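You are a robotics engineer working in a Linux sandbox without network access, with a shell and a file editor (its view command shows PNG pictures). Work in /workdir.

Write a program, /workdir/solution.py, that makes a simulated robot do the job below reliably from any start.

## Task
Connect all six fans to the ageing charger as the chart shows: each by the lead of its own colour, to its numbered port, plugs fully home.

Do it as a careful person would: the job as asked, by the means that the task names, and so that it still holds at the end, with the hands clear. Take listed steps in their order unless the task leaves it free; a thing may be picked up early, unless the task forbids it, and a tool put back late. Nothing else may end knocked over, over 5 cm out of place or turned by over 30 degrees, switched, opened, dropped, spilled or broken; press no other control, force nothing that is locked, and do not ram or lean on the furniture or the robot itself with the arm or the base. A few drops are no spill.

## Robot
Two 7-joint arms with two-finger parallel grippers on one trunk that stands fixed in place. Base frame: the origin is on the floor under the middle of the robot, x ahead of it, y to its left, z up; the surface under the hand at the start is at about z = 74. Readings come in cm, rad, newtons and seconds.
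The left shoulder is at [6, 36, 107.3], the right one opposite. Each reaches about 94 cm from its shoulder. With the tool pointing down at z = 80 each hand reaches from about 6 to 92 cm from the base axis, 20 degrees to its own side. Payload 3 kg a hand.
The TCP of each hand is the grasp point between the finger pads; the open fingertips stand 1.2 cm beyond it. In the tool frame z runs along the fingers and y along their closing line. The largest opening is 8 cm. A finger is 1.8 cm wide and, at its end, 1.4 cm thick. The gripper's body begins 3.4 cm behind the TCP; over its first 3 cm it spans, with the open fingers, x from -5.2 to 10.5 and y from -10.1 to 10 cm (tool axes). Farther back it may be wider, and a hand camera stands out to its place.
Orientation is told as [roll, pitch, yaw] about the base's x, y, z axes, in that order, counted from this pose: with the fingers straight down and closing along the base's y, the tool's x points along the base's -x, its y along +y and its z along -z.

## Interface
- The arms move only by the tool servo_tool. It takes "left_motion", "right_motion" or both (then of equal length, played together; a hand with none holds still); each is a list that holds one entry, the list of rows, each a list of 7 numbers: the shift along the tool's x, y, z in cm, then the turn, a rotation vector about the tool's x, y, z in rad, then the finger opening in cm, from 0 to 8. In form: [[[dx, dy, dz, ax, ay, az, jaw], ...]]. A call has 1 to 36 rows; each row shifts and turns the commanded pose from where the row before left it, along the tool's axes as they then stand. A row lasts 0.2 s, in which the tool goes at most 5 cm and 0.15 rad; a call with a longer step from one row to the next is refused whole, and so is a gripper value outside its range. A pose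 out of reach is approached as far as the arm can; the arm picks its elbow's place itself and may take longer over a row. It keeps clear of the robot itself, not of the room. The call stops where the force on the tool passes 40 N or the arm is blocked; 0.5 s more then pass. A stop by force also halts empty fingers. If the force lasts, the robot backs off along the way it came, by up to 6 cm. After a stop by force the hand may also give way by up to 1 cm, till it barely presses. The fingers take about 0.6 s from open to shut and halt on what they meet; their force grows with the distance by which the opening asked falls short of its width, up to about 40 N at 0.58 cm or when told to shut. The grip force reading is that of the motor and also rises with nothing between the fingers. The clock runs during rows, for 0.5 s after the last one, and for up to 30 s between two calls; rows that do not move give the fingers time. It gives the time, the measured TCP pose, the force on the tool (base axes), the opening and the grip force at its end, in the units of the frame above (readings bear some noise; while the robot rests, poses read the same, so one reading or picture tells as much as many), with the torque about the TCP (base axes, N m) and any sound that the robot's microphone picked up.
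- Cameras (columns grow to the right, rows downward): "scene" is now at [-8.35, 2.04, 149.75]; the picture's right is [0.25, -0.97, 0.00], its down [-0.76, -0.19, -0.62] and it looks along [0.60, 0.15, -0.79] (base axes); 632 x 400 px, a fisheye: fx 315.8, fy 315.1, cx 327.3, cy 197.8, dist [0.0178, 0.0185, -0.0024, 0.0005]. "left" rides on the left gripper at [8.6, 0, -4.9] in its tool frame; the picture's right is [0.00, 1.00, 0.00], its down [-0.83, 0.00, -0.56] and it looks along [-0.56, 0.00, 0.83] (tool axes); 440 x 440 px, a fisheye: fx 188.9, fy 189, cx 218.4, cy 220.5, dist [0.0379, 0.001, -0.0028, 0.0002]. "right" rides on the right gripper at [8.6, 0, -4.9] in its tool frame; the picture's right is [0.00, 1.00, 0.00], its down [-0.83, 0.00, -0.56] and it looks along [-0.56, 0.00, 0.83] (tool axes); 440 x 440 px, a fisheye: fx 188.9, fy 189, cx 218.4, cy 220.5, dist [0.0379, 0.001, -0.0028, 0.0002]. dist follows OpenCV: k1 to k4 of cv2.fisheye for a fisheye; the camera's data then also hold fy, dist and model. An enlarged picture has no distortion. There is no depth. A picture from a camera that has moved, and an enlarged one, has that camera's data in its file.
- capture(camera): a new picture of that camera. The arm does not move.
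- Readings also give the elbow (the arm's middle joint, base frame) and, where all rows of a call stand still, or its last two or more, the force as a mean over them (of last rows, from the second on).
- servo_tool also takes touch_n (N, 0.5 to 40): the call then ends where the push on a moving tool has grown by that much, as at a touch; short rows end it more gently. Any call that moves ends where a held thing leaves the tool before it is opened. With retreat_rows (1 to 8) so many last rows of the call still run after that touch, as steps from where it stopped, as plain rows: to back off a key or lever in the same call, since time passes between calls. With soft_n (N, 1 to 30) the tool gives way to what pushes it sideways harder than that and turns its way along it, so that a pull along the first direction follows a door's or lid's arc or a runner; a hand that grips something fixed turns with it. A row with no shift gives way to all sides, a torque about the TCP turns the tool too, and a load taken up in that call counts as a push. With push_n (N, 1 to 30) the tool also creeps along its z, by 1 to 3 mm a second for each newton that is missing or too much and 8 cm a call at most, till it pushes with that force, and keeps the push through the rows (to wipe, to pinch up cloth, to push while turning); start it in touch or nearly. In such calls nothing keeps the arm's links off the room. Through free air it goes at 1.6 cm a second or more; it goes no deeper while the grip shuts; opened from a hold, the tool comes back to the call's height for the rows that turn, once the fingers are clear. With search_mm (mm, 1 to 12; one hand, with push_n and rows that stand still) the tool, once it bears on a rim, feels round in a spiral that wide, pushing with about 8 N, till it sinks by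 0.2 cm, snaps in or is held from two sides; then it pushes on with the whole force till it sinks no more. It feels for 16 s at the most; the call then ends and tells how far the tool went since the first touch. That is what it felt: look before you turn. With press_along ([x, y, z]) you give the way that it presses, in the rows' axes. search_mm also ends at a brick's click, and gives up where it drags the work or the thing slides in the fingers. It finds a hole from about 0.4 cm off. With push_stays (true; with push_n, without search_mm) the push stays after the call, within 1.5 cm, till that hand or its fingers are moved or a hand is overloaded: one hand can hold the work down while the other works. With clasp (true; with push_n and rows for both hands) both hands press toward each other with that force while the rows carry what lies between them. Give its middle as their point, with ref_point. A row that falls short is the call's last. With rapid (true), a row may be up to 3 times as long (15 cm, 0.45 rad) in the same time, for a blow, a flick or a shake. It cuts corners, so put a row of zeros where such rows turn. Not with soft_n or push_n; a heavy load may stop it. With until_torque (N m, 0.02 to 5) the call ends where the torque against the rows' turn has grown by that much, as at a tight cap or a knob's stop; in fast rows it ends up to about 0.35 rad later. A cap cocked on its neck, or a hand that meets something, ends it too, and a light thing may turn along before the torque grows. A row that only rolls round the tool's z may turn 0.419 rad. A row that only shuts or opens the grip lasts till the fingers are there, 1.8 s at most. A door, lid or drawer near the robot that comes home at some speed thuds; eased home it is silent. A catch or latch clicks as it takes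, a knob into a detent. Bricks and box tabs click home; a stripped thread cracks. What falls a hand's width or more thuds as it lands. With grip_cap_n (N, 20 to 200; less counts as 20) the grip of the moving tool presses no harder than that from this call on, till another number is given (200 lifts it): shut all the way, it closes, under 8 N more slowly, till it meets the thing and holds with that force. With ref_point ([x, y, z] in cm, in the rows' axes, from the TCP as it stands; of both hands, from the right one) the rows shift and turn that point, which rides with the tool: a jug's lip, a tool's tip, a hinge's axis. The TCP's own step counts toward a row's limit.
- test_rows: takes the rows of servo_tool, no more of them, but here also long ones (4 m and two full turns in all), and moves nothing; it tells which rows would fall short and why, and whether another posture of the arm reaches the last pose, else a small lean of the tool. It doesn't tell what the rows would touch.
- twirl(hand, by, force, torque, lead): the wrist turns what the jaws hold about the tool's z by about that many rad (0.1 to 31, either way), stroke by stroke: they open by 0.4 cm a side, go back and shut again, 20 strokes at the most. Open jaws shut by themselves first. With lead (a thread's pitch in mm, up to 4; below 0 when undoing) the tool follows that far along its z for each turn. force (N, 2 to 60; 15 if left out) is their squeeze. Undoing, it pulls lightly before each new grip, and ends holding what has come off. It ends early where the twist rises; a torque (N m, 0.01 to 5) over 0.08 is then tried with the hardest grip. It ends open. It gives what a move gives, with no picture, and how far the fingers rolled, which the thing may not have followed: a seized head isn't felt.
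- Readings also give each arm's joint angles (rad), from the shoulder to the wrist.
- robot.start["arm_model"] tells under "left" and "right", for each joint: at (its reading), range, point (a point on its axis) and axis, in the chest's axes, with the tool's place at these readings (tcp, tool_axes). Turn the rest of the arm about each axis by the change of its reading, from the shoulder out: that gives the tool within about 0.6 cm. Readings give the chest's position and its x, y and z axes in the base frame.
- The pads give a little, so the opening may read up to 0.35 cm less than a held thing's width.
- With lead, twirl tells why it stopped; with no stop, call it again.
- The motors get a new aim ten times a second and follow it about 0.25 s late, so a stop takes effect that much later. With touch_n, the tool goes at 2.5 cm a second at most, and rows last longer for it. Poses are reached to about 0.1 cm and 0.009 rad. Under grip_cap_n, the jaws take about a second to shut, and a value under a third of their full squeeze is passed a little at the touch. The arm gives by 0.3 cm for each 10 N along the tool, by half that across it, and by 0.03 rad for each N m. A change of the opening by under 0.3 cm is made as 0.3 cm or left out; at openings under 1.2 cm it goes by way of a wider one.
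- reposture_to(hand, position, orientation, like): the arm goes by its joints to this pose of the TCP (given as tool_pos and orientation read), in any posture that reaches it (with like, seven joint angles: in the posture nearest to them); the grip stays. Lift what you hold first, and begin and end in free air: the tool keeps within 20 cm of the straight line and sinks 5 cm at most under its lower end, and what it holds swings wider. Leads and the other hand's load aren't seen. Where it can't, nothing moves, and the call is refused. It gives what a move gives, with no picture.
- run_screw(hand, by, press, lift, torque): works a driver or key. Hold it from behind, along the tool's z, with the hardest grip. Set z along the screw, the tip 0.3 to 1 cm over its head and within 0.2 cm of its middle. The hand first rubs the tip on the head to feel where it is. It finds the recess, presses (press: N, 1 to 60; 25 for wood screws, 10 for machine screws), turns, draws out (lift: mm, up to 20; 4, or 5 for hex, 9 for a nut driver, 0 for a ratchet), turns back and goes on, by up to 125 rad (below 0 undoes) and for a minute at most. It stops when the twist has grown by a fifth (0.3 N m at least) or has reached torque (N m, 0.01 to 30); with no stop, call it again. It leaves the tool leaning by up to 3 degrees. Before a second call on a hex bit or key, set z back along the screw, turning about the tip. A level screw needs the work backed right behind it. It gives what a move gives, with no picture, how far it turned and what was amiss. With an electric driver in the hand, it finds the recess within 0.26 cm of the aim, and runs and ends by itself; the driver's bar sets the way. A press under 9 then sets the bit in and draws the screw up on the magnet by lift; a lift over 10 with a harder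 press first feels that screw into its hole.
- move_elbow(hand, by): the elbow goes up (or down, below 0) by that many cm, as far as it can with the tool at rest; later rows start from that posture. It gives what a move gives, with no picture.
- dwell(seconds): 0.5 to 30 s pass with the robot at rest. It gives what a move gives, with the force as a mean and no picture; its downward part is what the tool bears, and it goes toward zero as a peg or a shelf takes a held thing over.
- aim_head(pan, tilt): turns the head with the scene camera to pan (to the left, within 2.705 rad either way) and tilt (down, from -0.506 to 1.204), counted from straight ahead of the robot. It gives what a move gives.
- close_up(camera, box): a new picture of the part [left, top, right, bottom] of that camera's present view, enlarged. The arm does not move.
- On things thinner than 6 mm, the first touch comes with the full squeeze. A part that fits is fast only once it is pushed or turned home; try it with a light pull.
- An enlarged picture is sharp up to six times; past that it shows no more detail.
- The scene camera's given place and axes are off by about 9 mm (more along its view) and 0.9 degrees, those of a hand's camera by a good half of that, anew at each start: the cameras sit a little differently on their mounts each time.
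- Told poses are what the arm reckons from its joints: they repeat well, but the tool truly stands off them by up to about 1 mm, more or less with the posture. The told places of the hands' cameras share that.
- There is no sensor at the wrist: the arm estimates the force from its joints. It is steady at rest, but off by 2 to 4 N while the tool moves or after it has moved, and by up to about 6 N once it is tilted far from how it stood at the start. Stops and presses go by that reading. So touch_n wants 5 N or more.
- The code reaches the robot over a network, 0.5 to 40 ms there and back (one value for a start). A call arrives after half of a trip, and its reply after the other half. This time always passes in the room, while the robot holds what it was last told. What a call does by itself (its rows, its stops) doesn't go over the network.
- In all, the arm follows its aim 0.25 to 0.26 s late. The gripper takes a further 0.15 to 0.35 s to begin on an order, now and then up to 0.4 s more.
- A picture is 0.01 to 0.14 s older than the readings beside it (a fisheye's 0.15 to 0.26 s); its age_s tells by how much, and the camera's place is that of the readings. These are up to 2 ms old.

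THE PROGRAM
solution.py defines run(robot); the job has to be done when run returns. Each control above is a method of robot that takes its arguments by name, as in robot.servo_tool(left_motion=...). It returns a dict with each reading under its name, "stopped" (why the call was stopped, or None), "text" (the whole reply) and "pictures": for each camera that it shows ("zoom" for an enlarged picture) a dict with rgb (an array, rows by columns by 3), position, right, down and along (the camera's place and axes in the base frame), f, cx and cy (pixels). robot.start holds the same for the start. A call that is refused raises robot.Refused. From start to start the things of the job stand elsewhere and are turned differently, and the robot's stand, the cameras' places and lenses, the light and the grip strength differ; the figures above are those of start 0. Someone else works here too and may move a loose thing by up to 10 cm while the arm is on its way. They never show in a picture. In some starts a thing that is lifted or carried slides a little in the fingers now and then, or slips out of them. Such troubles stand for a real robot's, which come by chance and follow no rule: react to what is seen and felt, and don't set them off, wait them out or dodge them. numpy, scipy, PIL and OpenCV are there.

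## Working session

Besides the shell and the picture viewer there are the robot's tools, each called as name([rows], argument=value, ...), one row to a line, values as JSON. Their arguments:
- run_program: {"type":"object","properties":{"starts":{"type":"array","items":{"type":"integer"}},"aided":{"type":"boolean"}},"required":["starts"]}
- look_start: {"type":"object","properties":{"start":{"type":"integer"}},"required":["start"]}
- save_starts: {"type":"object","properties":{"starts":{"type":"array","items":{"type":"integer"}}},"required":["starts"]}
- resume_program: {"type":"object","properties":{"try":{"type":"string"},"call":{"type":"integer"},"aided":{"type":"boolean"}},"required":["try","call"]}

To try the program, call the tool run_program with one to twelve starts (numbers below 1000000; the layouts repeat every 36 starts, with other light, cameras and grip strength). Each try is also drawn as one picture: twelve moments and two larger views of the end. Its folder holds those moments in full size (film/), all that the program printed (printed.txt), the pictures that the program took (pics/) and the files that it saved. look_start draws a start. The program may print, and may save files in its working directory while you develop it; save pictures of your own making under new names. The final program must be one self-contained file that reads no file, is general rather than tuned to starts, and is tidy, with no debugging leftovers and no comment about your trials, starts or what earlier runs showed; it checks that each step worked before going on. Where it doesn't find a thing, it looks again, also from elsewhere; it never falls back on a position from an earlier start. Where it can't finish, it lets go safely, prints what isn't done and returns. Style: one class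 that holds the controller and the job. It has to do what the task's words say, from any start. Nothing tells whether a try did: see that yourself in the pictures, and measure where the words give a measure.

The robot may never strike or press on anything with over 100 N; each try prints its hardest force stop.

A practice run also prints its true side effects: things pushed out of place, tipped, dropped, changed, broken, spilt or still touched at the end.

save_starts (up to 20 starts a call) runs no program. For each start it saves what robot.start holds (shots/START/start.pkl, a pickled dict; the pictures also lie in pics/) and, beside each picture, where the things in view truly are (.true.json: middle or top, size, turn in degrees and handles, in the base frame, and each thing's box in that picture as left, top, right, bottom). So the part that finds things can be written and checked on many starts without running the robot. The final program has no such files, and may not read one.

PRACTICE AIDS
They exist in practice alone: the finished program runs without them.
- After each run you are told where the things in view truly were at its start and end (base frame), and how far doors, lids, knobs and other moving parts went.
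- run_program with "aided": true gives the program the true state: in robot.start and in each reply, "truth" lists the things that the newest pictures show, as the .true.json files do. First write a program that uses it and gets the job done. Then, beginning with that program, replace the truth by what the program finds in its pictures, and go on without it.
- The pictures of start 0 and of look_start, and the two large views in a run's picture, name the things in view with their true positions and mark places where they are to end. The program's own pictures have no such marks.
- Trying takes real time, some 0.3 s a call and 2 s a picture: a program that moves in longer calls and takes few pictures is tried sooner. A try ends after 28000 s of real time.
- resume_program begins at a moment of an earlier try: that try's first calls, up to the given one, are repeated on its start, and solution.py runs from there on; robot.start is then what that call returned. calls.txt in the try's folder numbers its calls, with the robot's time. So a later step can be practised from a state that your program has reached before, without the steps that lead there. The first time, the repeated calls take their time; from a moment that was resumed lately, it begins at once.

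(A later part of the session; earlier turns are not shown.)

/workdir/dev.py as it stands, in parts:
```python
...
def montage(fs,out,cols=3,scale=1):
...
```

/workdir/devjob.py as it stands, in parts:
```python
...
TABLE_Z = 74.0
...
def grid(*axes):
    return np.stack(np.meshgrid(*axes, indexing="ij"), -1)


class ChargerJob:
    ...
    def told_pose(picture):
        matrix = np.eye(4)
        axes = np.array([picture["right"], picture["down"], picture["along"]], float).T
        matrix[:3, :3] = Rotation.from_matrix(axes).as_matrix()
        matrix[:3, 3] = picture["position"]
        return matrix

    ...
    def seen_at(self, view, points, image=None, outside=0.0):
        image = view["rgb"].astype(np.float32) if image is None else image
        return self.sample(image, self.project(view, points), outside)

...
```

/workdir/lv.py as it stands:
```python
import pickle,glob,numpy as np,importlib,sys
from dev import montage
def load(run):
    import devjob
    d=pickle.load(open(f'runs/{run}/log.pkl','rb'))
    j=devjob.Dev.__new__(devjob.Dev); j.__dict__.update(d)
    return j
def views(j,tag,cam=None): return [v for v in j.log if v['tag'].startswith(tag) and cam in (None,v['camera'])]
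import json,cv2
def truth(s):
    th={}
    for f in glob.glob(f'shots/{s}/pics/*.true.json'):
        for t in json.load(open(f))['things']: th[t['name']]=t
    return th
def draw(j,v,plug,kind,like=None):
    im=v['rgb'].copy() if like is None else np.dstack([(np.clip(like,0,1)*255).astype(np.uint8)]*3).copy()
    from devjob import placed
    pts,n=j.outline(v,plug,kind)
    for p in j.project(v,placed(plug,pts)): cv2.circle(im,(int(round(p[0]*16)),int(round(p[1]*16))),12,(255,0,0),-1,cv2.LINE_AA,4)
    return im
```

save_starts(starts=[183,184,185,186,187,188,189,190,191,192,193,194,195,196,197,216,217,218,219,220])

```text
shots/183: start.pkl, pics/000_scene.true.json, pics/000_right.true.json, pics/000_left.true.json
shots/184: start.pkl, pics/000_scene.true.json, pics/000_right.true.json, pics/000_left.true.json
shots/185: start.pkl, pics/000_scene.true.json, pics/000_right.true.json, pics/000_left.true.json
shots/186: start.pkl, pics/000_scene.true.json, pics/000_right.true.json, pics/000_left.true.json
shots/187: start.pkl, pics/000_scene.true.json, pics/000_right.true.json, pics/000_left.true.json
shots/188: start.pkl, pics/000_scene.true.json, pics/000_right.true.json, pics/000_left.true.json
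shots/189: start.pkl, pics/000_scene.true.json, pics/000_right.true.json, pics/000_left.true.json
shots/190: start.pkl, pics/000_scene.true.json, pics/000_right.true.json, pics/000_left.true.json
shots/191: start.pkl, pics/000_scene.true.json, pics/000_right.true.json, pics/000_left.true.json
shots/192: start.pkl, pics/000_scene.true.json, pics/000_right.true.json, pics/000_left.true.json
shots/193: start.pkl, pics/000_scene.true.json, pics/000_right.true.json, pics/000_left.true.json
shots/194: start.pkl, pics/000_scene.true.json, pics/000_right.true.json, pics/000_left.true.json
shots/195: start.pkl, pics/000_scene.true.json, pics/000_right.true.json, pics/000_left.true.json
shots/196: start.pkl, pics/000_scene.true.json, pics/000_right.true.json, pics/000_left.true.json
shots/197: start.pkl, pics/000_scene.true.json, pics/000_right.true.json, pics/000_left.true.json
shots/216: start.pkl, pics/000_scene.true.json, pics/000_right.true.json, pics/000_left.true.json
shots/217: start.pkl, pics/000_scene.true.json, pics/000_right.true.json, pics/000_left.true.json
shots/218: start.pkl, pics/000_scene.true.json, pics/000_right.true.json, pics/000_left.true.json
shots/219: start.pkl, pics/000_scene.true.json, pics/000_right.true.json, pics/000_left.true.json
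shots/220: start.pkl, pics/000_scene.true.json, pics/000_right.true.json, pics/000_left.true.json
```

```bash
cd /workdir; cat > tmp/s2.py <<'E'
from lv import *
from devjob import *
import os
rows=[]
for s in sorted(int(x) for x in os.listdir('shots')):
    st=pickle.load(open(f'shots/{s}/start.pkl','rb'))
    r=[s]
    for cam in ('scene','left','right'):
        p=st['pictures'][cam]; v=dict(p,pose=ChargerJob.told_pose(p))
        j=ChargerJob.__new__(ChargerJob)
        rgb=j.seen_at(v,grid(np.arange(42,62,1.),np.arange(-40,40,1.),[TABLE_Z])[:,:,0],outside=np.nan).reshape(-1,3)
        g=np.nanmedian(rgb,0); r+=[g[1],g[0]/g[1],g[2]/g[1]]
    rows.append(r)
rows=np.array(rows)
for q in (0,5,50,95,100): print(q,np.nanpercentile(rows[:,1:],q,0))
print(rows[rows[:,0]==85])
for c in (1,2,3,4,5,6,7,8,9):
    o=np.argsort(rows[:,c]); print(c,rows[o[:3],0].astype(int),rows[o[-3:],0].astype(int))
print(np.corrcoef(rows[:,1:].T).round(1))
o=np.argsort(rows[:,2]/rows[:,3]); print(rows[o,0].astype(int))
sel=[rows[o[0],0],rows[o[1],0],rows[o[-1],0],rows[o[-2],0],rows[np.argmin(rows[:,1]),0],rows[np.argmax(rows[:,1]),0]]
ims=[cv2.resize(pickle.load(open(f'shots/{int(s)}/start.pkl','rb'))['pictures']['scene']['rgb'],None,fx=0.7,fy=0.7,interpolation=cv2.INTER_AREA) for s in sel]
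print(sel); montage(ims,'tmp/m.png',cols=3)
E
PYTHONPATH=$PYTHONPATH:. python3 tmp/s2.py
```

```text
0 [53.813  0.854  0.958 51.195  0.838  0.931 50.     0.844  0.974]
5 [56.811  0.893  0.968 57.822  0.879  0.988 59.61   0.901  0.997]
50 [70.589  0.954  1.039 74.518  0.948  1.044 75.81   0.973  1.037]
95 [92.542  1.007  1.086 90.855  0.996  1.1   96.085  1.022  1.098]
100 [106.175   1.044   1.126 111.812   1.055   1.106 101.888   1.058   1.137]
[[85.    68.69   0.893  1.056 74.974  0.879  1.09  77.188  0.993  1.034]]
1 [125 154 145] [183 161 219]
2 [123 191 190] [184   7 181]
3 [181 157   8] [150 123 112]
4 [181 220 112] [118 111 183]
5 [ 14 196 121] [153 220   9]
6 [  8 188 149] [112  14 194]
7 [154   1 114] [  7 113 219]
8 [122 192   0] [153  13 184]
9 [  8 153  13] [112 192 122]
[[ 1.  -0.1 -0.2  0.7 -0.1 -0.1  0.8  0.  -0.2]
 [-0.1  1.  -0.7 -0.   0.4 -0.3  0.1  0.4 -0.3]
 [-0.2 -0.7  1.  -0.1 -0.2  0.6 -0.2 -0.2  0.6]
 [ 0.7 -0.  -0.1  1.  -0.1 -0.1  0.6  0.1 -0.2]
 [-0.1  0.4 -0.2 -0.1  1.  -0.6 -0.   0.6 -0.4]
 [-0.1 -0.3  0.6 -0.1 -0.6  1.  -0.2 -0.3  0.7]
 [ 0.8  0.1 -0.2  0.6 -0.  -0.2  1.   0.1 -0.3]
 [ 0.   0.4 -0.2  0.1  0.6 -0.3  0.1  1.  -0.7]
 [-0.2 -0.3  0.6 -0.2 -0.4  0.7 -0.3 -0.7  1. ]]
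[123 116 150 191 190 122 216 109 112 108  85 121 194 125 218 185 146 192 147 220 113 151   0 155 217 196   6 193  12 160 161   1 187 145 144   4 148 186 149  14 197 119 219 120 195 118  15  10   9
   3 180  13  17 183 156 115 159 158 182 189 152   5 153 124 117  16 110 184   2 114 154 111 188   8  11 157   7 181]
[np.float64(123.0), np.float64(116.0), np.float64(181.0), np.float64(7.0), np.float64(125.0), np.float64(219.0)]
```

View /workdir/tmp/m.png

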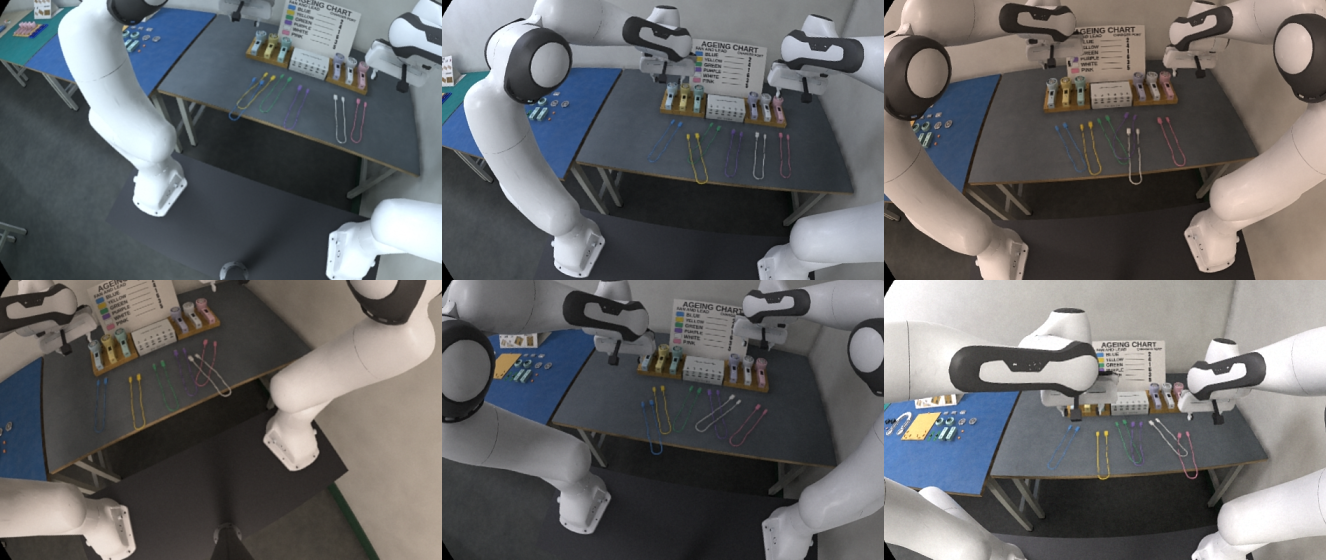

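```bash
cd /workdir; ls; cat src/00_head.py src/20_survey.py; cat tmp/s2.py
```

```text
ba0.py
base.py
body.py
brief.py
build.sh
dev.py
devjob.py
devtail.py
ed.py
job.py
lv.py
mkres.py
mv.py
pics
runs
shots
show.py
solution.py
src
start0
t1.py
t2.py
t3.py
t4.py
t5.py
t6.py
t7.py
t8.py
tmp
"""Connects six fans to the ageing charger, as the chart behind it shows.

Lengths are in cm. Poses are 4 x 4 matrices with x ahead, y to the left and z up:
the bench's origin lies on the table under the middle of the charger's face, a hand's at its
TCP, a port's in its mouth and a plug's in the middle of its body, with x toward the metal.
"""
import collections
import contextlib
import functools
import itertools

import cv2
import numpy as np
from scipy import ndimage
from scipy.optimize import least_squares, linear_sum_assignment
from scipy.spatial.transform import Rotation

HANDS = ("left", "right")
SIDE = {"left": 1, "right": -1}
TOOL_AXES = np.diag([-1.0, 1.0, -1.0])
TABLE_Z = 74.0
FINGER_TIP, FINGER_WIDTH, FINGER_THICKNESS, PAD_TOP = 1.2, 1.8, 1.65, 0.6
ENDS = ("wide", "narrow")
PLUG_SIZE = {"wide": (2.6, 1.6, 0.8), "narrow": (2.35, 1.2, 0.65)}
ROUNDING = 0.15
METAL = {"wide": 0.9, "narrow": 0.65}
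RECESS = {"wide": 0.0, "narrow": 0.15}
LEAD_COLOURS = {"blue": (0.8, 1.3, 1.85), "yellow": (2.4, 2.0, 0.58), "green": (0.8, 1.55, 1.1),
                "purple": (1.38, 1.02, 1.7), "white": (2.5, 2.35, 2.2), "pink": (2.2, 1.33, 1.5)}
COLOURS = tuple(LEAD_COLOURS)
BARE, ITSELF, UNSEEN = -1, -2, -3
PORT_SIZE = {"wide": (1.33, 0.58), "narrow": (0.96, 0.38)}
CHARGER_PORTS = [(0.0, y, 4.0) for y in (7.5, 4.5, 1.5, -1.5, -4.5, -7.5)]
FAN_PORTS = [(0.0, y, 5.0) for y in (28.5, 21.5, 14.5, -14.5, -21.5, -28.5)]
CHART_X = 15.0
DIGITS = ("15982 99993 24994 02995 02996 01898 01899 01799", "49960 99794 98395 22594 02980 18920 49854 69999",
          "49961 99695 33496 00993 11497 79199 59799 17994", "18981 29991 39891 58593 86593 98896 66798 00295",
          "99992 89662 79651 69796 23198 79289 59798 16884", "48861 88694 98152 99772 79797 79298 59698 17994")
HEAD_VIEWS = ((0.0, 0.8), (0.3, 0.75), (-0.3, 0.75), (0.0, 0.55), (0.0, 1.0))
CHARGER_VIEWS = ((23, -0.2, 0.7), (18, 0.4, 0.65), (15, -0.2, 1.0), (18, -0.9, 0.65), (27, -0.3, 0.8), (21, 0.1, 0.55), (30, 0, 0.7))
RACK_VIEWS = ((17, 0, 0.6), (20, -0.3, 0.6), (14, 0.2, 0.7))
WRIST_REACH, WRIST_RANGE = 70.5, (-3.0, 1.9)
SAFE_HEIGHT, CARRY_HEIGHT, LAY_HEIGHT = 10.5, 8.0, 1.4
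STILL = 4
CELL = 0.12
LOW_TIP, HIGH_TIP = 0.12, 0.42
REAR_HOLD = -1.8
SKEWS = (0, 0.15, -0.15, 0.3, -0.3, 0.6, -0.6, 0.85, -0.85, 1.1, -1.1)
TIPS = ((0.8, 11), (1.1, 13), (1.3, 14), (1.3, 17))
ATTEMPTS, ROUNDS = 16, 12


def pose(x=0.0, y=0.0, z=0.0, roll=0.0, pitch=0.0, yaw=0.0):
    matrix = np.eye(4)
    matrix[:3, :3] = Rotation.from_euler("xyz", [roll, pitch, yaw]).as_matrix()
    matrix[:3, 3] = x, y, z
    return matrix


def angles(matrix):
    return Rotation.from_matrix(matrix[:3, :3]).as_euler("xyz")


def placed(matrix, points):
    return np.asarray(points, float) @ matrix[:3, :3].T + matrix[:3, 3]


def inverse(matrix):
    return np.linalg.inv(matrix)


def lifted(matrix, height):
    """The pose, raised to at least that height over the table."""
    return pose(z=max(0, TABLE_Z + height - matrix[2, 3])) @ matrix


def levelled(matrix, height):
    """The pose, set upright at that height over the table."""
    return pose(*matrix[:2, 3], TABLE_Z + height, yaw=angles(matrix)[2])


def grid(*axes):
    return np.stack(np.meshgrid(*axes, indexing="ij"), -1)


    # ---------------------------------------------------------------- the bench

    def find_racks(self, view):
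        """The bench's rough pose, from the two wooden racks either side of the charger."""
        xs, ys, cell = np.arange(25, 115, 0.5), np.arange(-70, 70, 0.5), 0.5
        rgb = self.seen_at(view, grid(xs, ys, [TABLE_Z + 3.0])[:, :, 0]) + 4
        red, green, blue = np.moveaxis(rgb, -1, 0)
        wood = ((blue < 0.52 * red) & (green < 0.8 * red) & (green > 0.5 * red)).astype(np.float32)
        offsets = grid(np.arange(-25, 25.1, cell), np.arange(-45, 45.1, cell), [0.0])[:, :, 0]
        best = (0.15, None)
        for yaw in np.radians(np.arange(-24, 25, 2)):
            ahead, aside, _ = np.moveaxis(np.abs(placed(pose(x=-4.5) @ pose(yaw=-yaw), offsets)), -1, 0)
            racks = (ahead < 7.5) & (aside > 10.5) & (aside < 32.5)
            around = (ahead < 12) & (aside < 37) & ~racks
            template = (racks / racks.sum() - around / around.sum()).astype(np.float32)
            score = cv2.filter2D(wood, -1, template, borderType=cv2.BORDER_CONSTANT)
            i, j = np.unravel_index(score.argmax(), score.shape)
            if score[i, j] > best[0]:
                best = (score[i, j], pose(xs[i], ys[j], TABLE_Z, yaw=yaw))
        return best[1]

    @staticmethod
    def dark_marks(bright, size, share):
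        """Label picture and boxes (left, top, width, height, area) of the marks darker than their ground."""
        ground = cv2.morphologyEx(cv2.GaussianBlur(bright, (0, 0), 1), cv2.MORPH_CLOSE, np.ones((size, size)))
        _, labels, boxes, _ = cv2.connectedComponentsWithStats((bright < share * ground).astype(np.uint8))
        return labels, boxes

    @staticmethod
    def match_colours(samples):
        """Names six samples of colour after the leads, each name once."""
        def tints(colours):
            logs = np.log(np.array(colours, float) + 0.05)
            logs -= logs.mean(0)
            logs -= logs.mean(1, keepdims=True)
            return logs / np.linalg.norm(logs)

        gaps = np.linalg.norm(tints(samples)[:, None] - tints(list(LEAD_COLOURS.values())), axis=2)
        return [COLOURS[index] for index in linear_sum_assignment(gaps ** 2)[1]]

    def read_chart(self, view):
        """The port number for each colour: each ruled line of the chart joins a swatch to a digit."""
        cell = 0.06
        points = placed(self.bench @ pose(x=CHART_X), grid([0.0], np.arange(26, -26, -cell), np.arange(36, 4, -cell))[0])
        rgb = np.ascontiguousarray(self.seen_at(view, points).transpose(1, 0, 2))
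        labels, boxes = self.dark_marks(rgb.mean(2), 31, 0.7)
        lines = sorted((box for box in boxes if 7 < box[2] * cell < 14 and box[3] * cell < 0.9), key=lambda box: box[1])
        swatches, glyphs = [], []
        for left, top, width, height, _ in lines:
            row, column = top + height // 2, int(left - 1.31 * width)
            digits = [(index, box) for index, box in enumerate(boxes) if 0.1 < (box[0] - left - width) / width < 0.5
                      and abs(box[1] + box[3] / 2 - row) * cell < 0.9 and 1.5 < box[3] * cell < 3.5]
            if len(digits) == 1 and column > 10:
                index, (x, y, w, h, _) = digits[0]
                glyphs.append(cv2.resize((labels[y:y + h, x:x + w] == index).astype(np.float32), (5, 8), interpolation=cv2.INTER_AREA).ravel())
                swatches.append(np.median(rgb[row - 8:row + 8, column - 10:column + 10], (0, 1)))
        if len(glyphs) != len(COLOURS):
            return None
        patterns = [[int(level) for level in digit.replace(" ", "")] for digit in DIGITS]
        likeness = np.corrcoef(glyphs, patterns)[:6, 6:]
        rows, numbers = linear_sum_assignment(-likeness)
        if likeness[rows, numbers].min() < 0.5:
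            return None
        return dict(zip(self.match_colours(swatches), (int(number) + 1 for number in numbers)))

    def find_bench(self):
        """Finds the racks and reads the chart with the head's camera."""
        for pan, tilt in HEAD_VIEWS:
            self.call("aim_head", pan=pan, tilt=tilt)
            view = self.capture("scene")
            self.bench = self.find_racks(view)
            if self.bench is not None:
                self.chart = self.read_chart(self.close_up("scene", self.box(self.bench, [CHART_X], [-24, 24], [6, 34]), view))
                if self.chart:
                    return True
        return False

    def viewpoint(self, hand, point, distance, bearing, elevation, slant=0.6):
        """A pose of the hand whose camera looks at a point, slant radians ahead of the fingers' way."""
        ray = pose(*point, yaw=angles(self.bench)[2] + bearing) @ pose(pitch=elevation)
        eye = ray @ pose(x=-distance, pitch=slant - np.pi / 2)
        return self.within_reach(hand, eye @ pose(*-(self.mount[hand] @ self.mount_error[hand])[:3, 3]))

    def brightness_at(self, view, points):
        return self.seen_at(view, points, view["rgb"].max(2).astype(np.float32), np.nan)

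    def find_port_row(self, view):
        """Where six solid dark slots stand in an even row on the charger's face, from left to right."""
        cell = 0.04
        points = placed(self.bench, grid([0.0], np.arange(16, -16, -cell), np.arange(-2, 10, cell))[0])
        _, boxes = self.dark_marks(np.nan_to_num(self.brightness_at(view, points)), 35, 0.5)
        slots = np.array([(top + height / 2, left + width / 2) for left, top, width, height, area in boxes
                          if 0.9 < height * cell < 1.9 and 0.35 < width * cell < 0.95 and area > 0.7 * width * height])
        best = (0.3, [])
        for first, last in itertools.permutations(slots, 2):
            if 11 < (last[0] - first[0]) * cell < 20:
                gaps = np.linalg.norm(np.linspace(first, last, 6)[:, None] - slots, axis=2) * cell
                if gaps.min(1).max() < best[0]:
                    best = (gaps.min(1).max(), points[tuple(slots[gaps.argmin(1)].astype(int).T)])
        return best[1]

    def find_port(self, view, middle, kind, reach):
        """Looks on the bench's face for a port's dark mouth, within reach (sideways, upward) of a point."""
        cell, rim = 0.01, 8
        frame = pose(*middle, yaw=angles(self.bench)[2])
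        half = np.round(np.array(PORT_SIZE[kind]) / 2 / cell).astype(int)
        span = np.round(np.array(reach) / cell).astype(int)
        ys, zs = (np.arange(-count, count + 1) * cell for count in half + span + rim)
        bright = self.brightness_at(view, placed(frame, grid([0.0], ys, zs)[0]))
        if not np.isfinite(bright).all():
            return None
        beyond = (np.abs(grid(*(np.arange(-count, count + 1) for count in half + rim))) - half).max(-1)
        ring, lining = beyond > 0, (beyond <= 0) & (beyond > -rim)
        template = (ring / ring.sum() - lining / lining.sum()).astype(np.float32)
        score = cv2.matchTemplate(np.log(cv2.GaussianBlur(bright, (0, 0), 1.5) + 20), template, cv2.TM_CCORR)
        shift = np.array(np.unravel_index(score.argmax(), score.shape)) - span
        if score.max() < 0.15 or (np.abs(shift) >= span).any():
            return None
        return placed(frame, [0, *(shift * cell)])

    def adjust(self, hand, sightings):
        """Fits the bench's pose and the camera's seat on the hand to (view, ports, pixels) sightings."""
        def unpack(values):
            return self.bench @ pose(*values[:3], yaw=values[3]), pose(*values[4:10]), values[10:].reshape(-1, 3)

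        def misses(values):
            bench, error, drifts = unpack(values)
            seen = [(self.project(dict(view, pose=view["told"] @ error), placed(bench, ports) + drift) - pixels).ravel() / 0.25
                    for (view, ports, pixels), drift in zip(sightings, drifts)]
            return np.concatenate([values[4:7] / 0.6, values[7:10] / 0.01, [(bench[2, 3] - TABLE_Z) / 0.03], drifts.ravel() / 0.05, *seen])

        fit = least_squares(misses, np.zeros(10 + 3 * len(sightings)), loss="soft_l1", f_scale=2, x_scale="jac")
        self.bench, self.mount_error[hand], _ = unpack(fit.x)
        return np.median(np.abs(fit.fun))

    def sight_ports(self, hand, ports, kind, sightings, *stand):
        """Looks at some ports from one place and, if it sees them, refines the fit; returns the view."""
        ports = np.array(ports)
        self.move(hand, self.viewpoint(hand, placed(self.bench, ports.mean(0)), *stand), jaw=8, settle=STILL)
        margin = 2.0 if sightings else 4.5
        view = self.close_up(hand, placed(self.bench, ports[:, None] + grid([0], [-margin, margin], [-margin, margin]).reshape(-1, 3)))
        guesses = self.find_port_row(view) if kind == "wide" else placed(self.bench, ports)
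        found = [self.find_port(view, guess, kind, (0.5, 0.3)) for guess in guesses]
        seen = [index for index, point in enumerate(found) if point is not None]
        if len(seen) < 0.6 * len(ports):
            return None
        sightings.append((view, ports[seen], self.project(view, [found[index] for index in seen])))
        miss = self.adjust(hand, sightings)
        self.note("calibrate", hand, len(seen), miss, self.bench[:3, 3], angles(self.bench)[2], self.mount_error[hand][:3, 3], angles(self.mount_error[hand]))
        return view if miss < 3 else None

    def calibrate(self, hand):
        """Places the bench and the hand's camera by the ports; returns the colours of the fans on that side."""
        side, sightings = SIDE[hand], []
        self.use(hand)
        for distance, bearing, elevation in CHARGER_VIEWS:
            if len(sightings) < 4:
                self.sight_ports(hand, CHARGER_PORTS, "wide", sightings, distance, bearing * side, elevation)
        if len(sightings) < 3:
            return None
        ports = [port for port in FAN_PORTS if port[1] * side > 0]
        for distance, bearing, elevation in RACK_VIEWS:
            view = self.sight_ports(hand, ports, "narrow", sightings, distance, bearing * side, elevation)
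            if view is not None:
                self.benches[hand] = self.bench
                self.read_table(view)
                tops = [self.box(self.bench @ pose(*port), [0.8, 1.3, 1.8, 2.3], [-0.6, 0, 0.6], [2.1]) for port in ports]
                return list(np.median(self.seen_at(view, np.array(tops)), 1) * self.balance[hand])
        return None

    def survey(self):
        """Finds the port that each plug belongs in."""
        for hand in HANDS:
            self.park(hand)
        if not self.find_bench():
            return False
        fans = []
        for hand in HANDS:
            fans += self.calibrate(hand) or []
        if len(fans) < len(FAN_PORTS):
            return False
        for colour, port in zip(self.match_colours(fans), FAN_PORTS):
            self.ports[colour, "narrow"] = pose(*port)
            self.ports[colour, "wide"] = pose(*CHARGER_PORTS[self.chart[colour] - 1])
        self.note("fans", self.match_colours(fans), np.round(fans), self.chart)
        return True
from lv import *
from devjob import *
import os
rows=[]
for s in sorted(int(x) for x in os.listdir('shots')):
    st=pickle.load(open(f'shots/{s}/start.pkl','rb'))
    r=[s]
    for cam in ('scene','left','right'):
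        p=st['pictures'][cam]; v=dict(p,pose=ChargerJob.told_pose(p))
        j=ChargerJob.__new__(ChargerJob)
        rgb=j.seen_at(v,grid(np.arange(42,62,1.),np.arange(-40,40,1.),[TABLE_Z])[:,:,0],outside=np.nan).reshape(-1,3)
        g=np.nanmedian(rgb,0); r+=[g[1],g[0]/g[1],g[2]/g[1]]
    rows.append(r)
rows=np.array(rows)
for q in (0,5,50,95,100): print(q,np.nanpercentile(rows[:,1:],q,0))
print(rows[rows[:,0]==85])
for c in (1,2,3,4,5,6,7,8,9):
    o=np.argsort(rows[:,c]); print(c,rows[o[:3],0].astype(int),rows[o[-3:],0].astype(int))
print(np.corrcoef(rows[:,1:].T).round(1))
o=np.argsort(rows[:,2]/rows[:,3]); print(rows[o,0].astype(int))
sel=[rows[o[0],0],rows[o[1],0],rows[o[-1],0],rows[o[-2],0],rows[np.argmin(rows[:,1]),0],rows[np.argmax(rows[:,1]),0]]
ims=[cv2.resize(pickle.load(open(f'shots/{int(s)}/start.pkl','rb'))['pictures']['scene']['rgb'],None,fx=0.7,fy=0.7,interpolation=cv2.INTER_AREA) for s in sel]
print(sel); montage(ims,'tmp/m.png',cols=3)
```

```bash
cd /workdir; cat src/10_arms.py src/30_find.py
```

```text
class ChargerJob:
    def __init__(self, robot):
        self.robot = robot
        self.state = robot.start
        self.aim = {hand: self.hand_pose(hand) for hand in HANDS}
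        self.jaw = {hand: 8.0 for hand in HANDS}
        self.snapped = self.in_doubt = False
        self.shoulders = {hand: np.add(robot.start["chest position"], robot.start["arm_model"][hand]["point"][0]) for hand in HANDS}
        self.posture = {hand: [float(angle) for angle in robot.start[hand + "_joint angles"]] for hand in HANDS}
        self.lens = {hand: robot.start["pictures"][hand] for hand in HANDS}
        self.mount = {hand: inverse(self.aim[hand]) @ self.told_pose(self.lens[hand]) for hand in HANDS}
        self.mount_error = {camera: np.eye(4) for camera in HANDS + ("scene",)}
        self.balance = {camera: np.ones(3, np.float32) for camera in self.mount_error}
        self.bench = None
        self.benches = {}
        self.ports = {}
        self.plugs = {}
        self.seated = set()
        self.barred = collections.defaultdict(list)
        self.attempts = collections.Counter()
        self.missed = collections.defaultdict(list)
        self.awkward = collections.defaultdict(list)
        self.presses = collections.Counter()
        self.unable = {}
        self.slack = {}
        self.chart = {}
        self.active = None

    # ---------------------------------------------------------------- arms

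    def call(self, control, **arguments):
        self.state = getattr(self.robot, control)(**arguments)
        self.snapped |= "snap" in str(self.state.get("heard"))
        self.in_doubt |= "pop" in str(self.state.get("heard"))
        return self.state["stopped"]

    def hand_pose(self, hand):
        return pose(*self.state[hand + "_tool_pos"], *self.state[hand + "_orientation"])

    def force(self, hand):
        return np.array(self.state[hand + "_ft_force"])

    def rows(self, hand, targets, step, turn):
        """The rows that lead through the poses; a wide turn goes the way round that the wrist allows."""
        here, rows, targets = self.aim[hand].copy(), [], list(targets)
        while targets:
            turning = (self.wrist_angle(hand, targets[0]) - self.wrist_angle(hand, here)) * SIDE[hand]
            target = pose(*here[:3, 3], *angles(here) + [0, 0, np.sign(turning)]) if abs(turning) > 2 else targets.pop(0)
            shift = target[:3, 3] - here[:3, 3]
            spin = Rotation.from_matrix(here[:3, :3].T @ target[:3, :3]).as_rotvec()
            count = int(max(1, np.ceil(np.linalg.norm(shift) / step), np.ceil(np.linalg.norm(spin) / turn)))
            axes = here[:3, :3]
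            for _ in range(count):
                rows.append([*(TOOL_AXES @ axes.T @ shift / count), *(TOOL_AXES @ spin / count), self.jaw[hand]])
                axes = axes @ Rotation.from_rotvec(spin / count).as_matrix()
            here = target
        return [[float(value) for value in row] for row in rows]

    def move(self, hand, *targets, jaw=None, step=4.8, turn=0.145, settle=0, pressing=False, **options):
        """Moves through the poses; returns why it was stopped, or None."""
        if jaw is not None:
            self.jaw[hand] = float(np.clip(jaw, 0, 8))
        rows = self.rows(hand, targets, step, turn) + [[0.0] * 6 + [self.jaw[hand]]] * settle
        for first in range(0, len(rows), 36):
            stopped = self.call("servo_tool", **{hand + "_motion": [rows[first:first + 36]]}, **options)
            if stopped:
                if "blocked" in stopped:
                    self.call("move_elbow", hand=hand, by=20)
                self.aim[hand] = self.hand_pose(hand)
                return stopped
        if targets:
            self.aim[hand] = targets[-1]
        if pressing or self.arrived(hand):
            return None
        self.call("dwell", seconds=1)
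        if self.arrived(hand):
            return None
        self.note("fell short", hand, (inverse(self.aim[hand]) @ self.hand_pose(hand))[:3, 3], angles(inverse(self.aim[hand]) @ self.hand_pose(hand)), self.force(hand))
        self.aim[hand] = self.hand_pose(hand)
        return "fell short"

    def arrived(self, hand):
        off = inverse(self.aim[hand]) @ self.hand_pose(hand)
        return np.linalg.norm(off[:3, 3]) < 0.85 and np.linalg.norm(angles(off)) < 0.04

    def overreach(self, hand, target):
        """By how much the wrist would have to go beyond its easy reach for this pose."""
        x, y, z = placed(inverse(target), self.shoulders[hand]) - [0, 0, 20.7]
        return np.hypot(np.hypot(x, y) - 8.8, z) - WRIST_REACH

    def wrist_angle(self, hand, target):
        """The angle of the arm's last joint that gives the hand this heading."""
        x, y, _ = target[:3, 3] - self.shoulders[hand]
        least = np.mean(WRIST_RANGE) - np.pi
        return ((angles(target)[2] - np.arctan2(y, x)) * SIDE[hand] - least) % (2 * np.pi) + least

    def wrist_turns(self, hand, target):
        return WRIST_RANGE[0] < self.wrist_angle(hand, target) < WRIST_RANGE[1]

    def within_reach(self, hand, target):
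        """The pose, drawn toward the arm's own side of the trunk as far as its reach asks."""
        while self.overreach(hand, target) > 0 and target[0, 3] > 30:
            target = pose(-0.4, 0.2 * SIDE[hand]) @ target
        return target

    def set_jaw(self, hand, opening):
        self.move(hand, jaw=opening, settle=1, pressing=True)
        return self.state[hand + "_grip_width"]

    def ease_open(self, hand, opening):
        """Opens the fingers in small steps; returns why they were stopped, or None."""
        width = self.state[hand + "_grip_width"]
        for step in np.linspace(width, opening, max(1, int((opening - width) / 0.45)) + 1)[1:]:
            if stopped := self.move(hand, jaw=step, settle=1, pressing=True):
                return stopped
        return None

    def raised(self, hand, height):
        return lifted(self.aim[hand], height)

    def travel(self, hand, target, height):
        """Rises and goes through free air to a pose, in a new posture if need be; returns whether it got near."""
        def near():
            off = inverse(target) @ self.hand_pose(hand)
            return np.linalg.norm(off[:3, 3]) < 8 and np.linalg.norm(angles(off)) < 0.3

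        stopped = self.move(hand, self.raised(hand, height), target, settle=STILL)
        if stopped and "limit" in stopped:
            raise RuntimeError(f"the {hand} hand met something")
        if not near():
            target = lifted(target, 20)
            self.move(hand, self.raised(hand, 20))
            with contextlib.suppress(self.robot.Refused):
                self.call("reposture_to", hand=hand, position=target[:3, 3].tolist(), orientation=angles(target).tolist(), like=self.posture[hand])
                self.aim[hand] = self.hand_pose(hand)
        self.aim[hand] = pose(*(self.hand_pose(hand) - self.aim[hand])[:3, 3] / 2) @ self.aim[hand]
        return near()

    def park(self, hand):
        if not self.travel(hand, pose(44, 47 * SIDE[hand], TABLE_Z + 26), 17):
            raise RuntimeError(f"the {hand} arm can't make way")
        if self.active == hand:
            self.active = None

    def use(self, hand):
        if self.active not in (None, hand):
            self.park(self.active)
        self.active = hand
        self.bench = self.benches.get(hand, self.bench)

    # ---------------------------------------------------------------- cameras

    @staticmethod
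    def told_pose(picture):
        matrix = np.eye(4)
        axes = np.array([picture["right"], picture["down"], picture["along"]], float).T
        matrix[:3, :3] = Rotation.from_matrix(axes).as_matrix()
        matrix[:3, 3] = picture["position"]
        return matrix

    def as_view(self, camera, picture):
        view = dict(picture, camera=camera, told=self.told_pose(picture))
        view["pose"] = view["told"] @ self.mount_error[camera]
        if camera in HANDS:
            view["hand"] = view["told"] @ inverse(self.mount[camera])
        return view

    def capture(self, camera):
        return self.as_view(camera, self.robot.capture(camera=camera)["pictures"][camera])

    def close_up(self, camera, points, whole=None):
        """An enlarged view of the part of the room that holds these points."""
        if whole is None:
            whole = dict(self.lens[camera], pose=self.hand_pose(camera) @ self.mount[camera] @ self.mount_error[camera])
        pixels = self.project(whole, np.reshape(points, (-1, 3)))
        size = np.array(whole["rgb"].shape[1::-1])
        low = np.clip(np.floor(pixels.min(0)), 0, size - 24)
        high = np.clip(np.ceil(pixels.max(0)), low + 23, size - 1)
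        reply = self.robot.close_up(camera=camera, box=[int(value) for value in (*low, *high)])
        return self.as_view(camera, reply["pictures"]["zoom"])

    @staticmethod
    def project(view, points):
        local = (np.asarray(points, float) - view["pose"][:3, 3]) @ view["pose"][:3, :3]
        if view.get("model") == "fisheye":
            across = np.maximum(np.linalg.norm(local[..., :2], axis=-1), 1e-9)
            angle = np.arctan2(across, local[..., 2])
            scale = angle * np.polyval([*view["dist"][::-1], 1], angle ** 2) / across
        else:
            scale = 1 / np.maximum(local[..., 2], 1e-3)
        return local[..., :2] * scale[..., None] * [view["f"], view.get("fy", view["f"])] + [view["cx"], view["cy"]]

    @staticmethod
    def on_plane(view, pixels, point, normal):
        """Where the rays through these pixels of an enlarged view meet a plane."""
        pixels = np.asarray(pixels, float)
        local = np.concatenate([(pixels - [view["cx"], view["cy"]]) / view["f"], np.ones_like(pixels[..., :1])], -1)
        rays, origin = local @ view["pose"][:3, :3].T, view["pose"][:3, 3]
        return origin + rays * (((point - origin) @ normal) / (rays @ normal))[..., None]

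    @staticmethod
    def sample(image, pixels, outside=0.0):
        pixels = np.asarray(pixels, np.float32)
        flat = pixels.reshape(-1, pixels.shape[-2], 2)
        values = cv2.remap(image, flat[..., 0], flat[..., 1], cv2.INTER_LINEAR, borderValue=(outside,) * 3)
        return values.reshape(pixels.shape[:-1] + image.shape[2:])

    def seen_at(self, view, points, image=None, outside=0.0):
        image = view["rgb"].astype(np.float32) if image is None else image
        return self.sample(image, self.project(view, points), outside)

    @staticmethod
    def box(frame, xs, ys, zs):
        return placed(frame, grid(xs, ys, zs).reshape(-1, 3))

    # ---------------------------------------------------------------- loose plugs

    def tints(self, view):
        """Each pixel's brightness, and its colour as a departure from the table's grey."""
        rgb = cv2.GaussianBlur(view["rgb"].astype(np.float32), (0, 0), 0.7) * self.balance[view["camera"]]
        bright = rgb.mean(2)
        return bright, (rgb - bright[..., None]) / (bright[..., None] + 6)

    @staticmethod
    def hue_match(tint, lit, colour):
        way = np.array(LEAD_COLOURS[colour]) / np.mean(LEAD_COLOURS[colour]) - 1
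        along = tint @ way / np.linalg.norm(way)
        across = np.sqrt(np.maximum((tint ** 2).sum(-1) - along ** 2, 0))
        share = along * lit / np.linalg.norm(way) / np.mean(LEAD_COLOURS[colour])
        return (np.clip((along - 1.5 * across - 0.06) / 0.1, 0, 1) * np.clip((share - 0.2) / 0.4, 0, 1)).astype(np.float32)

    def read_table(self, view):
        """Adds to a view of the table the masks of each lead's colour and of all that is not bare table."""
        rows, columns = view["rgb"].shape[:2]
        spots = self.on_plane(view, grid(np.arange(4, rows, 8), np.arange(4, columns, 8))[..., ::-1], self.bench[:3, 3], self.bench[:3, 2])
        ahead = placed(inverse(self.bench), spots)[..., 0]
        bare = (ahead > -33) & (ahead < -0.5)
        coarse = cv2.blur(view["rgb"].astype(np.float32), (4, 4))[4::8, 4::8]
        grey = np.median(coarse[bare] if bare.any() else coarse.reshape(-1, 3), 0) + 1
        self.balance[view["camera"]] = grey.mean() / grey
        bright, tint = self.tints(view)
        table = ndimage.percentile_filter(np.where(bare, coarse.mean(2), grey.mean()), 40, size=25)
        lit = bright / (cv2.resize(table, (columns, rows)) + 1)
        strength = np.linalg.norm(tint, axis=2)
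        view["masks"] = {colour: self.hue_match(tint, lit, colour) for colour in COLOURS if colour != "white"}
        view["masks"]["white"] = np.clip((lit - 1.25) / 0.35, 0, 1) * np.clip((0.24 - strength) / 0.08, 0, 1)
        view["clutter"] = np.maximum(np.clip((lit - 1.25) / 0.35, 0, 1), np.clip((strength - 0.12) / 0.1, 0, 1))
        return view

    def cover(self, view, plug, kind, margin, metal=False):
        """The pixels that a plug's body, or its metal, takes up."""
        length, width, height = np.array(PLUG_SIZE[kind]) / 2 + margin
        span = [length - 2 * margin, length + METAL[kind]] if metal else [-length, length]
        corners = self.project(view, self.box(plug, span, [-width, width], [-height, height]))
        hull = cv2.convexHull(np.clip(corners, -3000, 3000).round().astype(np.int32))
        return cv2.fillConvexPoly(np.zeros(view["rgb"].shape[:2], np.uint8), hull, 1) > 0

    def labels(self, view, plug, key):
        """What each pixel shows: a lead (by its colour's index), the bare table, or the plug at that pose itself."""
        masks = np.array([view["masks"][colour] for colour in COLOURS])
        label = np.where(masks.max(0) > 0.5, masks.argmax(0), BARE)
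        label[self.cover(view, plug, key[1], 0.1) & np.isin(label, [BARE, COLOURS.index(key[0])])] = ITSELF
        label[self.cover(view, plug, key[1], 0.1, metal=True) & (label == COLOURS.index("white"))] = ITSELF
        return label

    def loose_mask(self, view, colour):
        """The mask of a lead without its seated plugs; undecided where another lead may hide it."""
        mask = np.maximum(view["masks"][colour], 0.45 * np.max([view["masks"][other] for other in COLOURS], 0))
        for kind in ENDS:
            if (colour, kind) in self.seated:
                mask[self.cover(view, self.home((colour, kind)), kind, 0.4)] = 0
        return mask

    def top_view(self, views, layer, frame, xs, ys):
        """The mean of a mask of several views, laid out on a plane; below zero where none sees it."""
        points = placed(frame, grid(xs, ys, [0.0])[:, :, 0])
        layers = np.array([self.seen_at(view, points, layer(view), np.nan) for view in views])
        count = np.isfinite(layers).sum(0)
        return np.where(count > 0, np.nansum(layers, 0) / np.maximum(count, 1), -1).astype(np.float32)

    @staticmethod
    def stencil(kind, yaw, cell):
        length, width, _ = PLUG_SIZE[kind]
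        span = np.arange(-int(3.2 / cell), int(3.2 / cell) + 1) * cell
        x, y, _ = np.moveaxis(placed(pose(yaw=-yaw), grid(span, span, [0.0])[:, :, 0]), -1, 0)
        beyond = np.maximum(np.abs(x) - length / 2, np.abs(y) - width / 2)
        body = np.clip(0.5 - beyond / cell, 0, 1)
        tail = (x < -length / 2) & (x > -length / 2 - 1.6) & (np.abs(y) < 0.25)
        nose = (x > length / 2 + METAL[kind] + 0.2) & (x < 3.1) & (np.abs(y) < 0.3)
        margin = (1 - body) * (beyond < 0.45) * (np.abs(y) > np.where(x < 0, 0.4, width / 2))
        parts = (0.8, body), (0.2, tail), (-0.8, margin), (-0.2, nose)
        return sum(weight * part / part.sum() for weight, part in parts).astype(np.float32)

    def spot_plugs(self, views, colour, kinds, xs, ys, height=0.5):
        """The likeliest poses of these ends of a lead, within a patch of the bench's table."""
        cell, frame = xs[1] - xs[0], self.bench @ pose(z=height)
        mask = np.maximum(self.top_view(views, lambda view: self.loose_mask(view, colour), frame, xs, ys), 0)
        mask[xs > -0.4] = 0
        yaws = np.radians(np.arange(-180, 180, 8))
        scores = np.array([[cv2.filter2D(mask, -1, self.stencil(kind, yaw, cell), borderType=cv2.BORDER_CONSTANT)
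                            for yaw in yaws] for kind in kinds])
        spots = placed(frame, grid(xs, ys, [0.0])[:, :, 0])

        def near(point, radius):
            return np.linalg.norm((spots - point)[..., :2], axis=2) < radius

        best, blobs = scores.max(1) - 0.5, []
        for point in itertools.chain(*(self.missed[colour, kind] for kind in kinds)):
            best[:, near(point, 3.5)] *= 0.3
        while len(blobs) < len(kinds) and best.max() > 0:
            middle = spots[np.unravel_index(best.max(0).argmax(), mask.shape)]
            peaks = [np.unravel_index(np.where(near(middle, 0.6), layer, -2).argmax(), mask.shape) for layer in best]
            blobs.append([(best[index, i, j], frame @ pose(xs[i], ys[j], yaw=yaws[scores[index, :, i, j].argmax()]))
                          for index, (i, j) in enumerate(peaks)])
            _, plug = max(blobs[-1], key=lambda blob: blob[0])
            best[:, near(middle, 1.8) | near(placed(plug, [-2.4, 0, 0]), 1.1)] = -1
        if not blobs:
            return {}
        pairs = zip(*linear_sum_assignment([[-score for score, _ in blob] for blob in blobs]))
        return {(colour, kinds[index]): blobs[blob][index][1] for blob, index in pairs}

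    def loose_ends(self, colour):
        return [kind for kind in ENDS if (colour, kind) not in self.seated]

    def hover(self, hand, point):
        """Brings the hand's camera over a point, with the fingers well above the bench."""
        eye = placed(inverse(self.bench), point)
        target = self.bench @ pose(min(eye[0], -5), *eye[1:], pitch=-0.1) @ pose(*-self.mount[hand][:3, 3])
        self.travel(hand, self.within_reach(hand, target), SAFE_HEIGHT)

    def look_over(self, hand):
        """Views of the table on the hand's side, from high up."""
        self.use(hand)
        self.hover(hand, placed(self.bench, [-17, 17 * SIDE[hand], 30]))
        return [self.read_table(self.close_up(hand, self.box(self.bench, [-31, -15, 0], np.add(middle, [-15, 0, 15]) * SIDE[hand], [0])))
                for middle in (3, 30)]

    def map_leads(self, views):
        for colour in COLOURS:
            if self.loose_ends(colour):
                self.plugs.update(self.spot_plugs(views, colour, self.loose_ends(colour), np.arange(-32, 0, 0.15), np.arange(-48, 48, 0.15)))

    def look_at(self, hand, plug, offset, half, scale=1.0):
        """A close view of the table round a plug, from an offset along and across it."""
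        spot = pose(*plug[:2, 3], TABLE_Z, yaw=np.clip(angles(plug)[2], -0.6, 0.6))
        self.hover(hand, placed(spot, np.multiply([*offset, 15], scale)))
        span = [-half * scale, half * scale]
        return self.read_table(self.close_up(hand, self.box(pose(*placed(levelled(plug, 0.5), [-1.5, 0, 0])), span, span, [0])))

    def spot_near(self, view, key, half):
        middle = placed(inverse(self.bench), self.plugs[key][:3, 3])
        span = np.arange(-half, half, 0.1 if half < 8 else 0.15)
        found = self.spot_plugs([view], key[0], self.loose_ends(key[0]), middle[0] + span, middle[1] + span)
        self.plugs.update(found)
        return key in found

    def home_in(self, key, scale):
        """Follows a plug with the camera till it is where it was expected; returns whether it is."""
        for _ in range(3):
            hand, expected = self.choose_hand(key), self.plugs[key]
            self.use(hand)
            if self.spot_near(self.look_at(hand, expected, (-2, 0), 7, scale), key, 7.5):
                if np.linalg.norm((self.plugs[key] - expected)[:2, 3]) < 2.5:
                    return True
            elif not self.spot_near(self.look_at(hand, expected, (-3.5, 0), 12, 1.3), key, 16):
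                break
        return False

    def inspect(self, key):
        """Looks at a plug from three places, from farther off if it was missed before; returns the views, or None."""
        scale = (1.0, 1.45, 1.2, 1.7)[len(self.missed[key]) % 4]
        if self.home_in(key, scale):
            views = [self.look_at(self.active, self.plugs[key], offset, 5.3 * scale ** 0.5, scale) for offset in ((-2, 0), (-8, 7.5), (-8, -7.5))]
            self.plugs[key], share = self.fit_lying(views, self.plugs[key], key)
            self.note("inspect", key, self.active, share, placed(inverse(self.bench), self.plugs[key][:3, 3]), angles(self.plugs[key]))
            if share > 0.45:
                self.missed[key].clear()
                return views
        self.missed[key].append(self.plugs.pop(key)[:3, 3])
        return None
```

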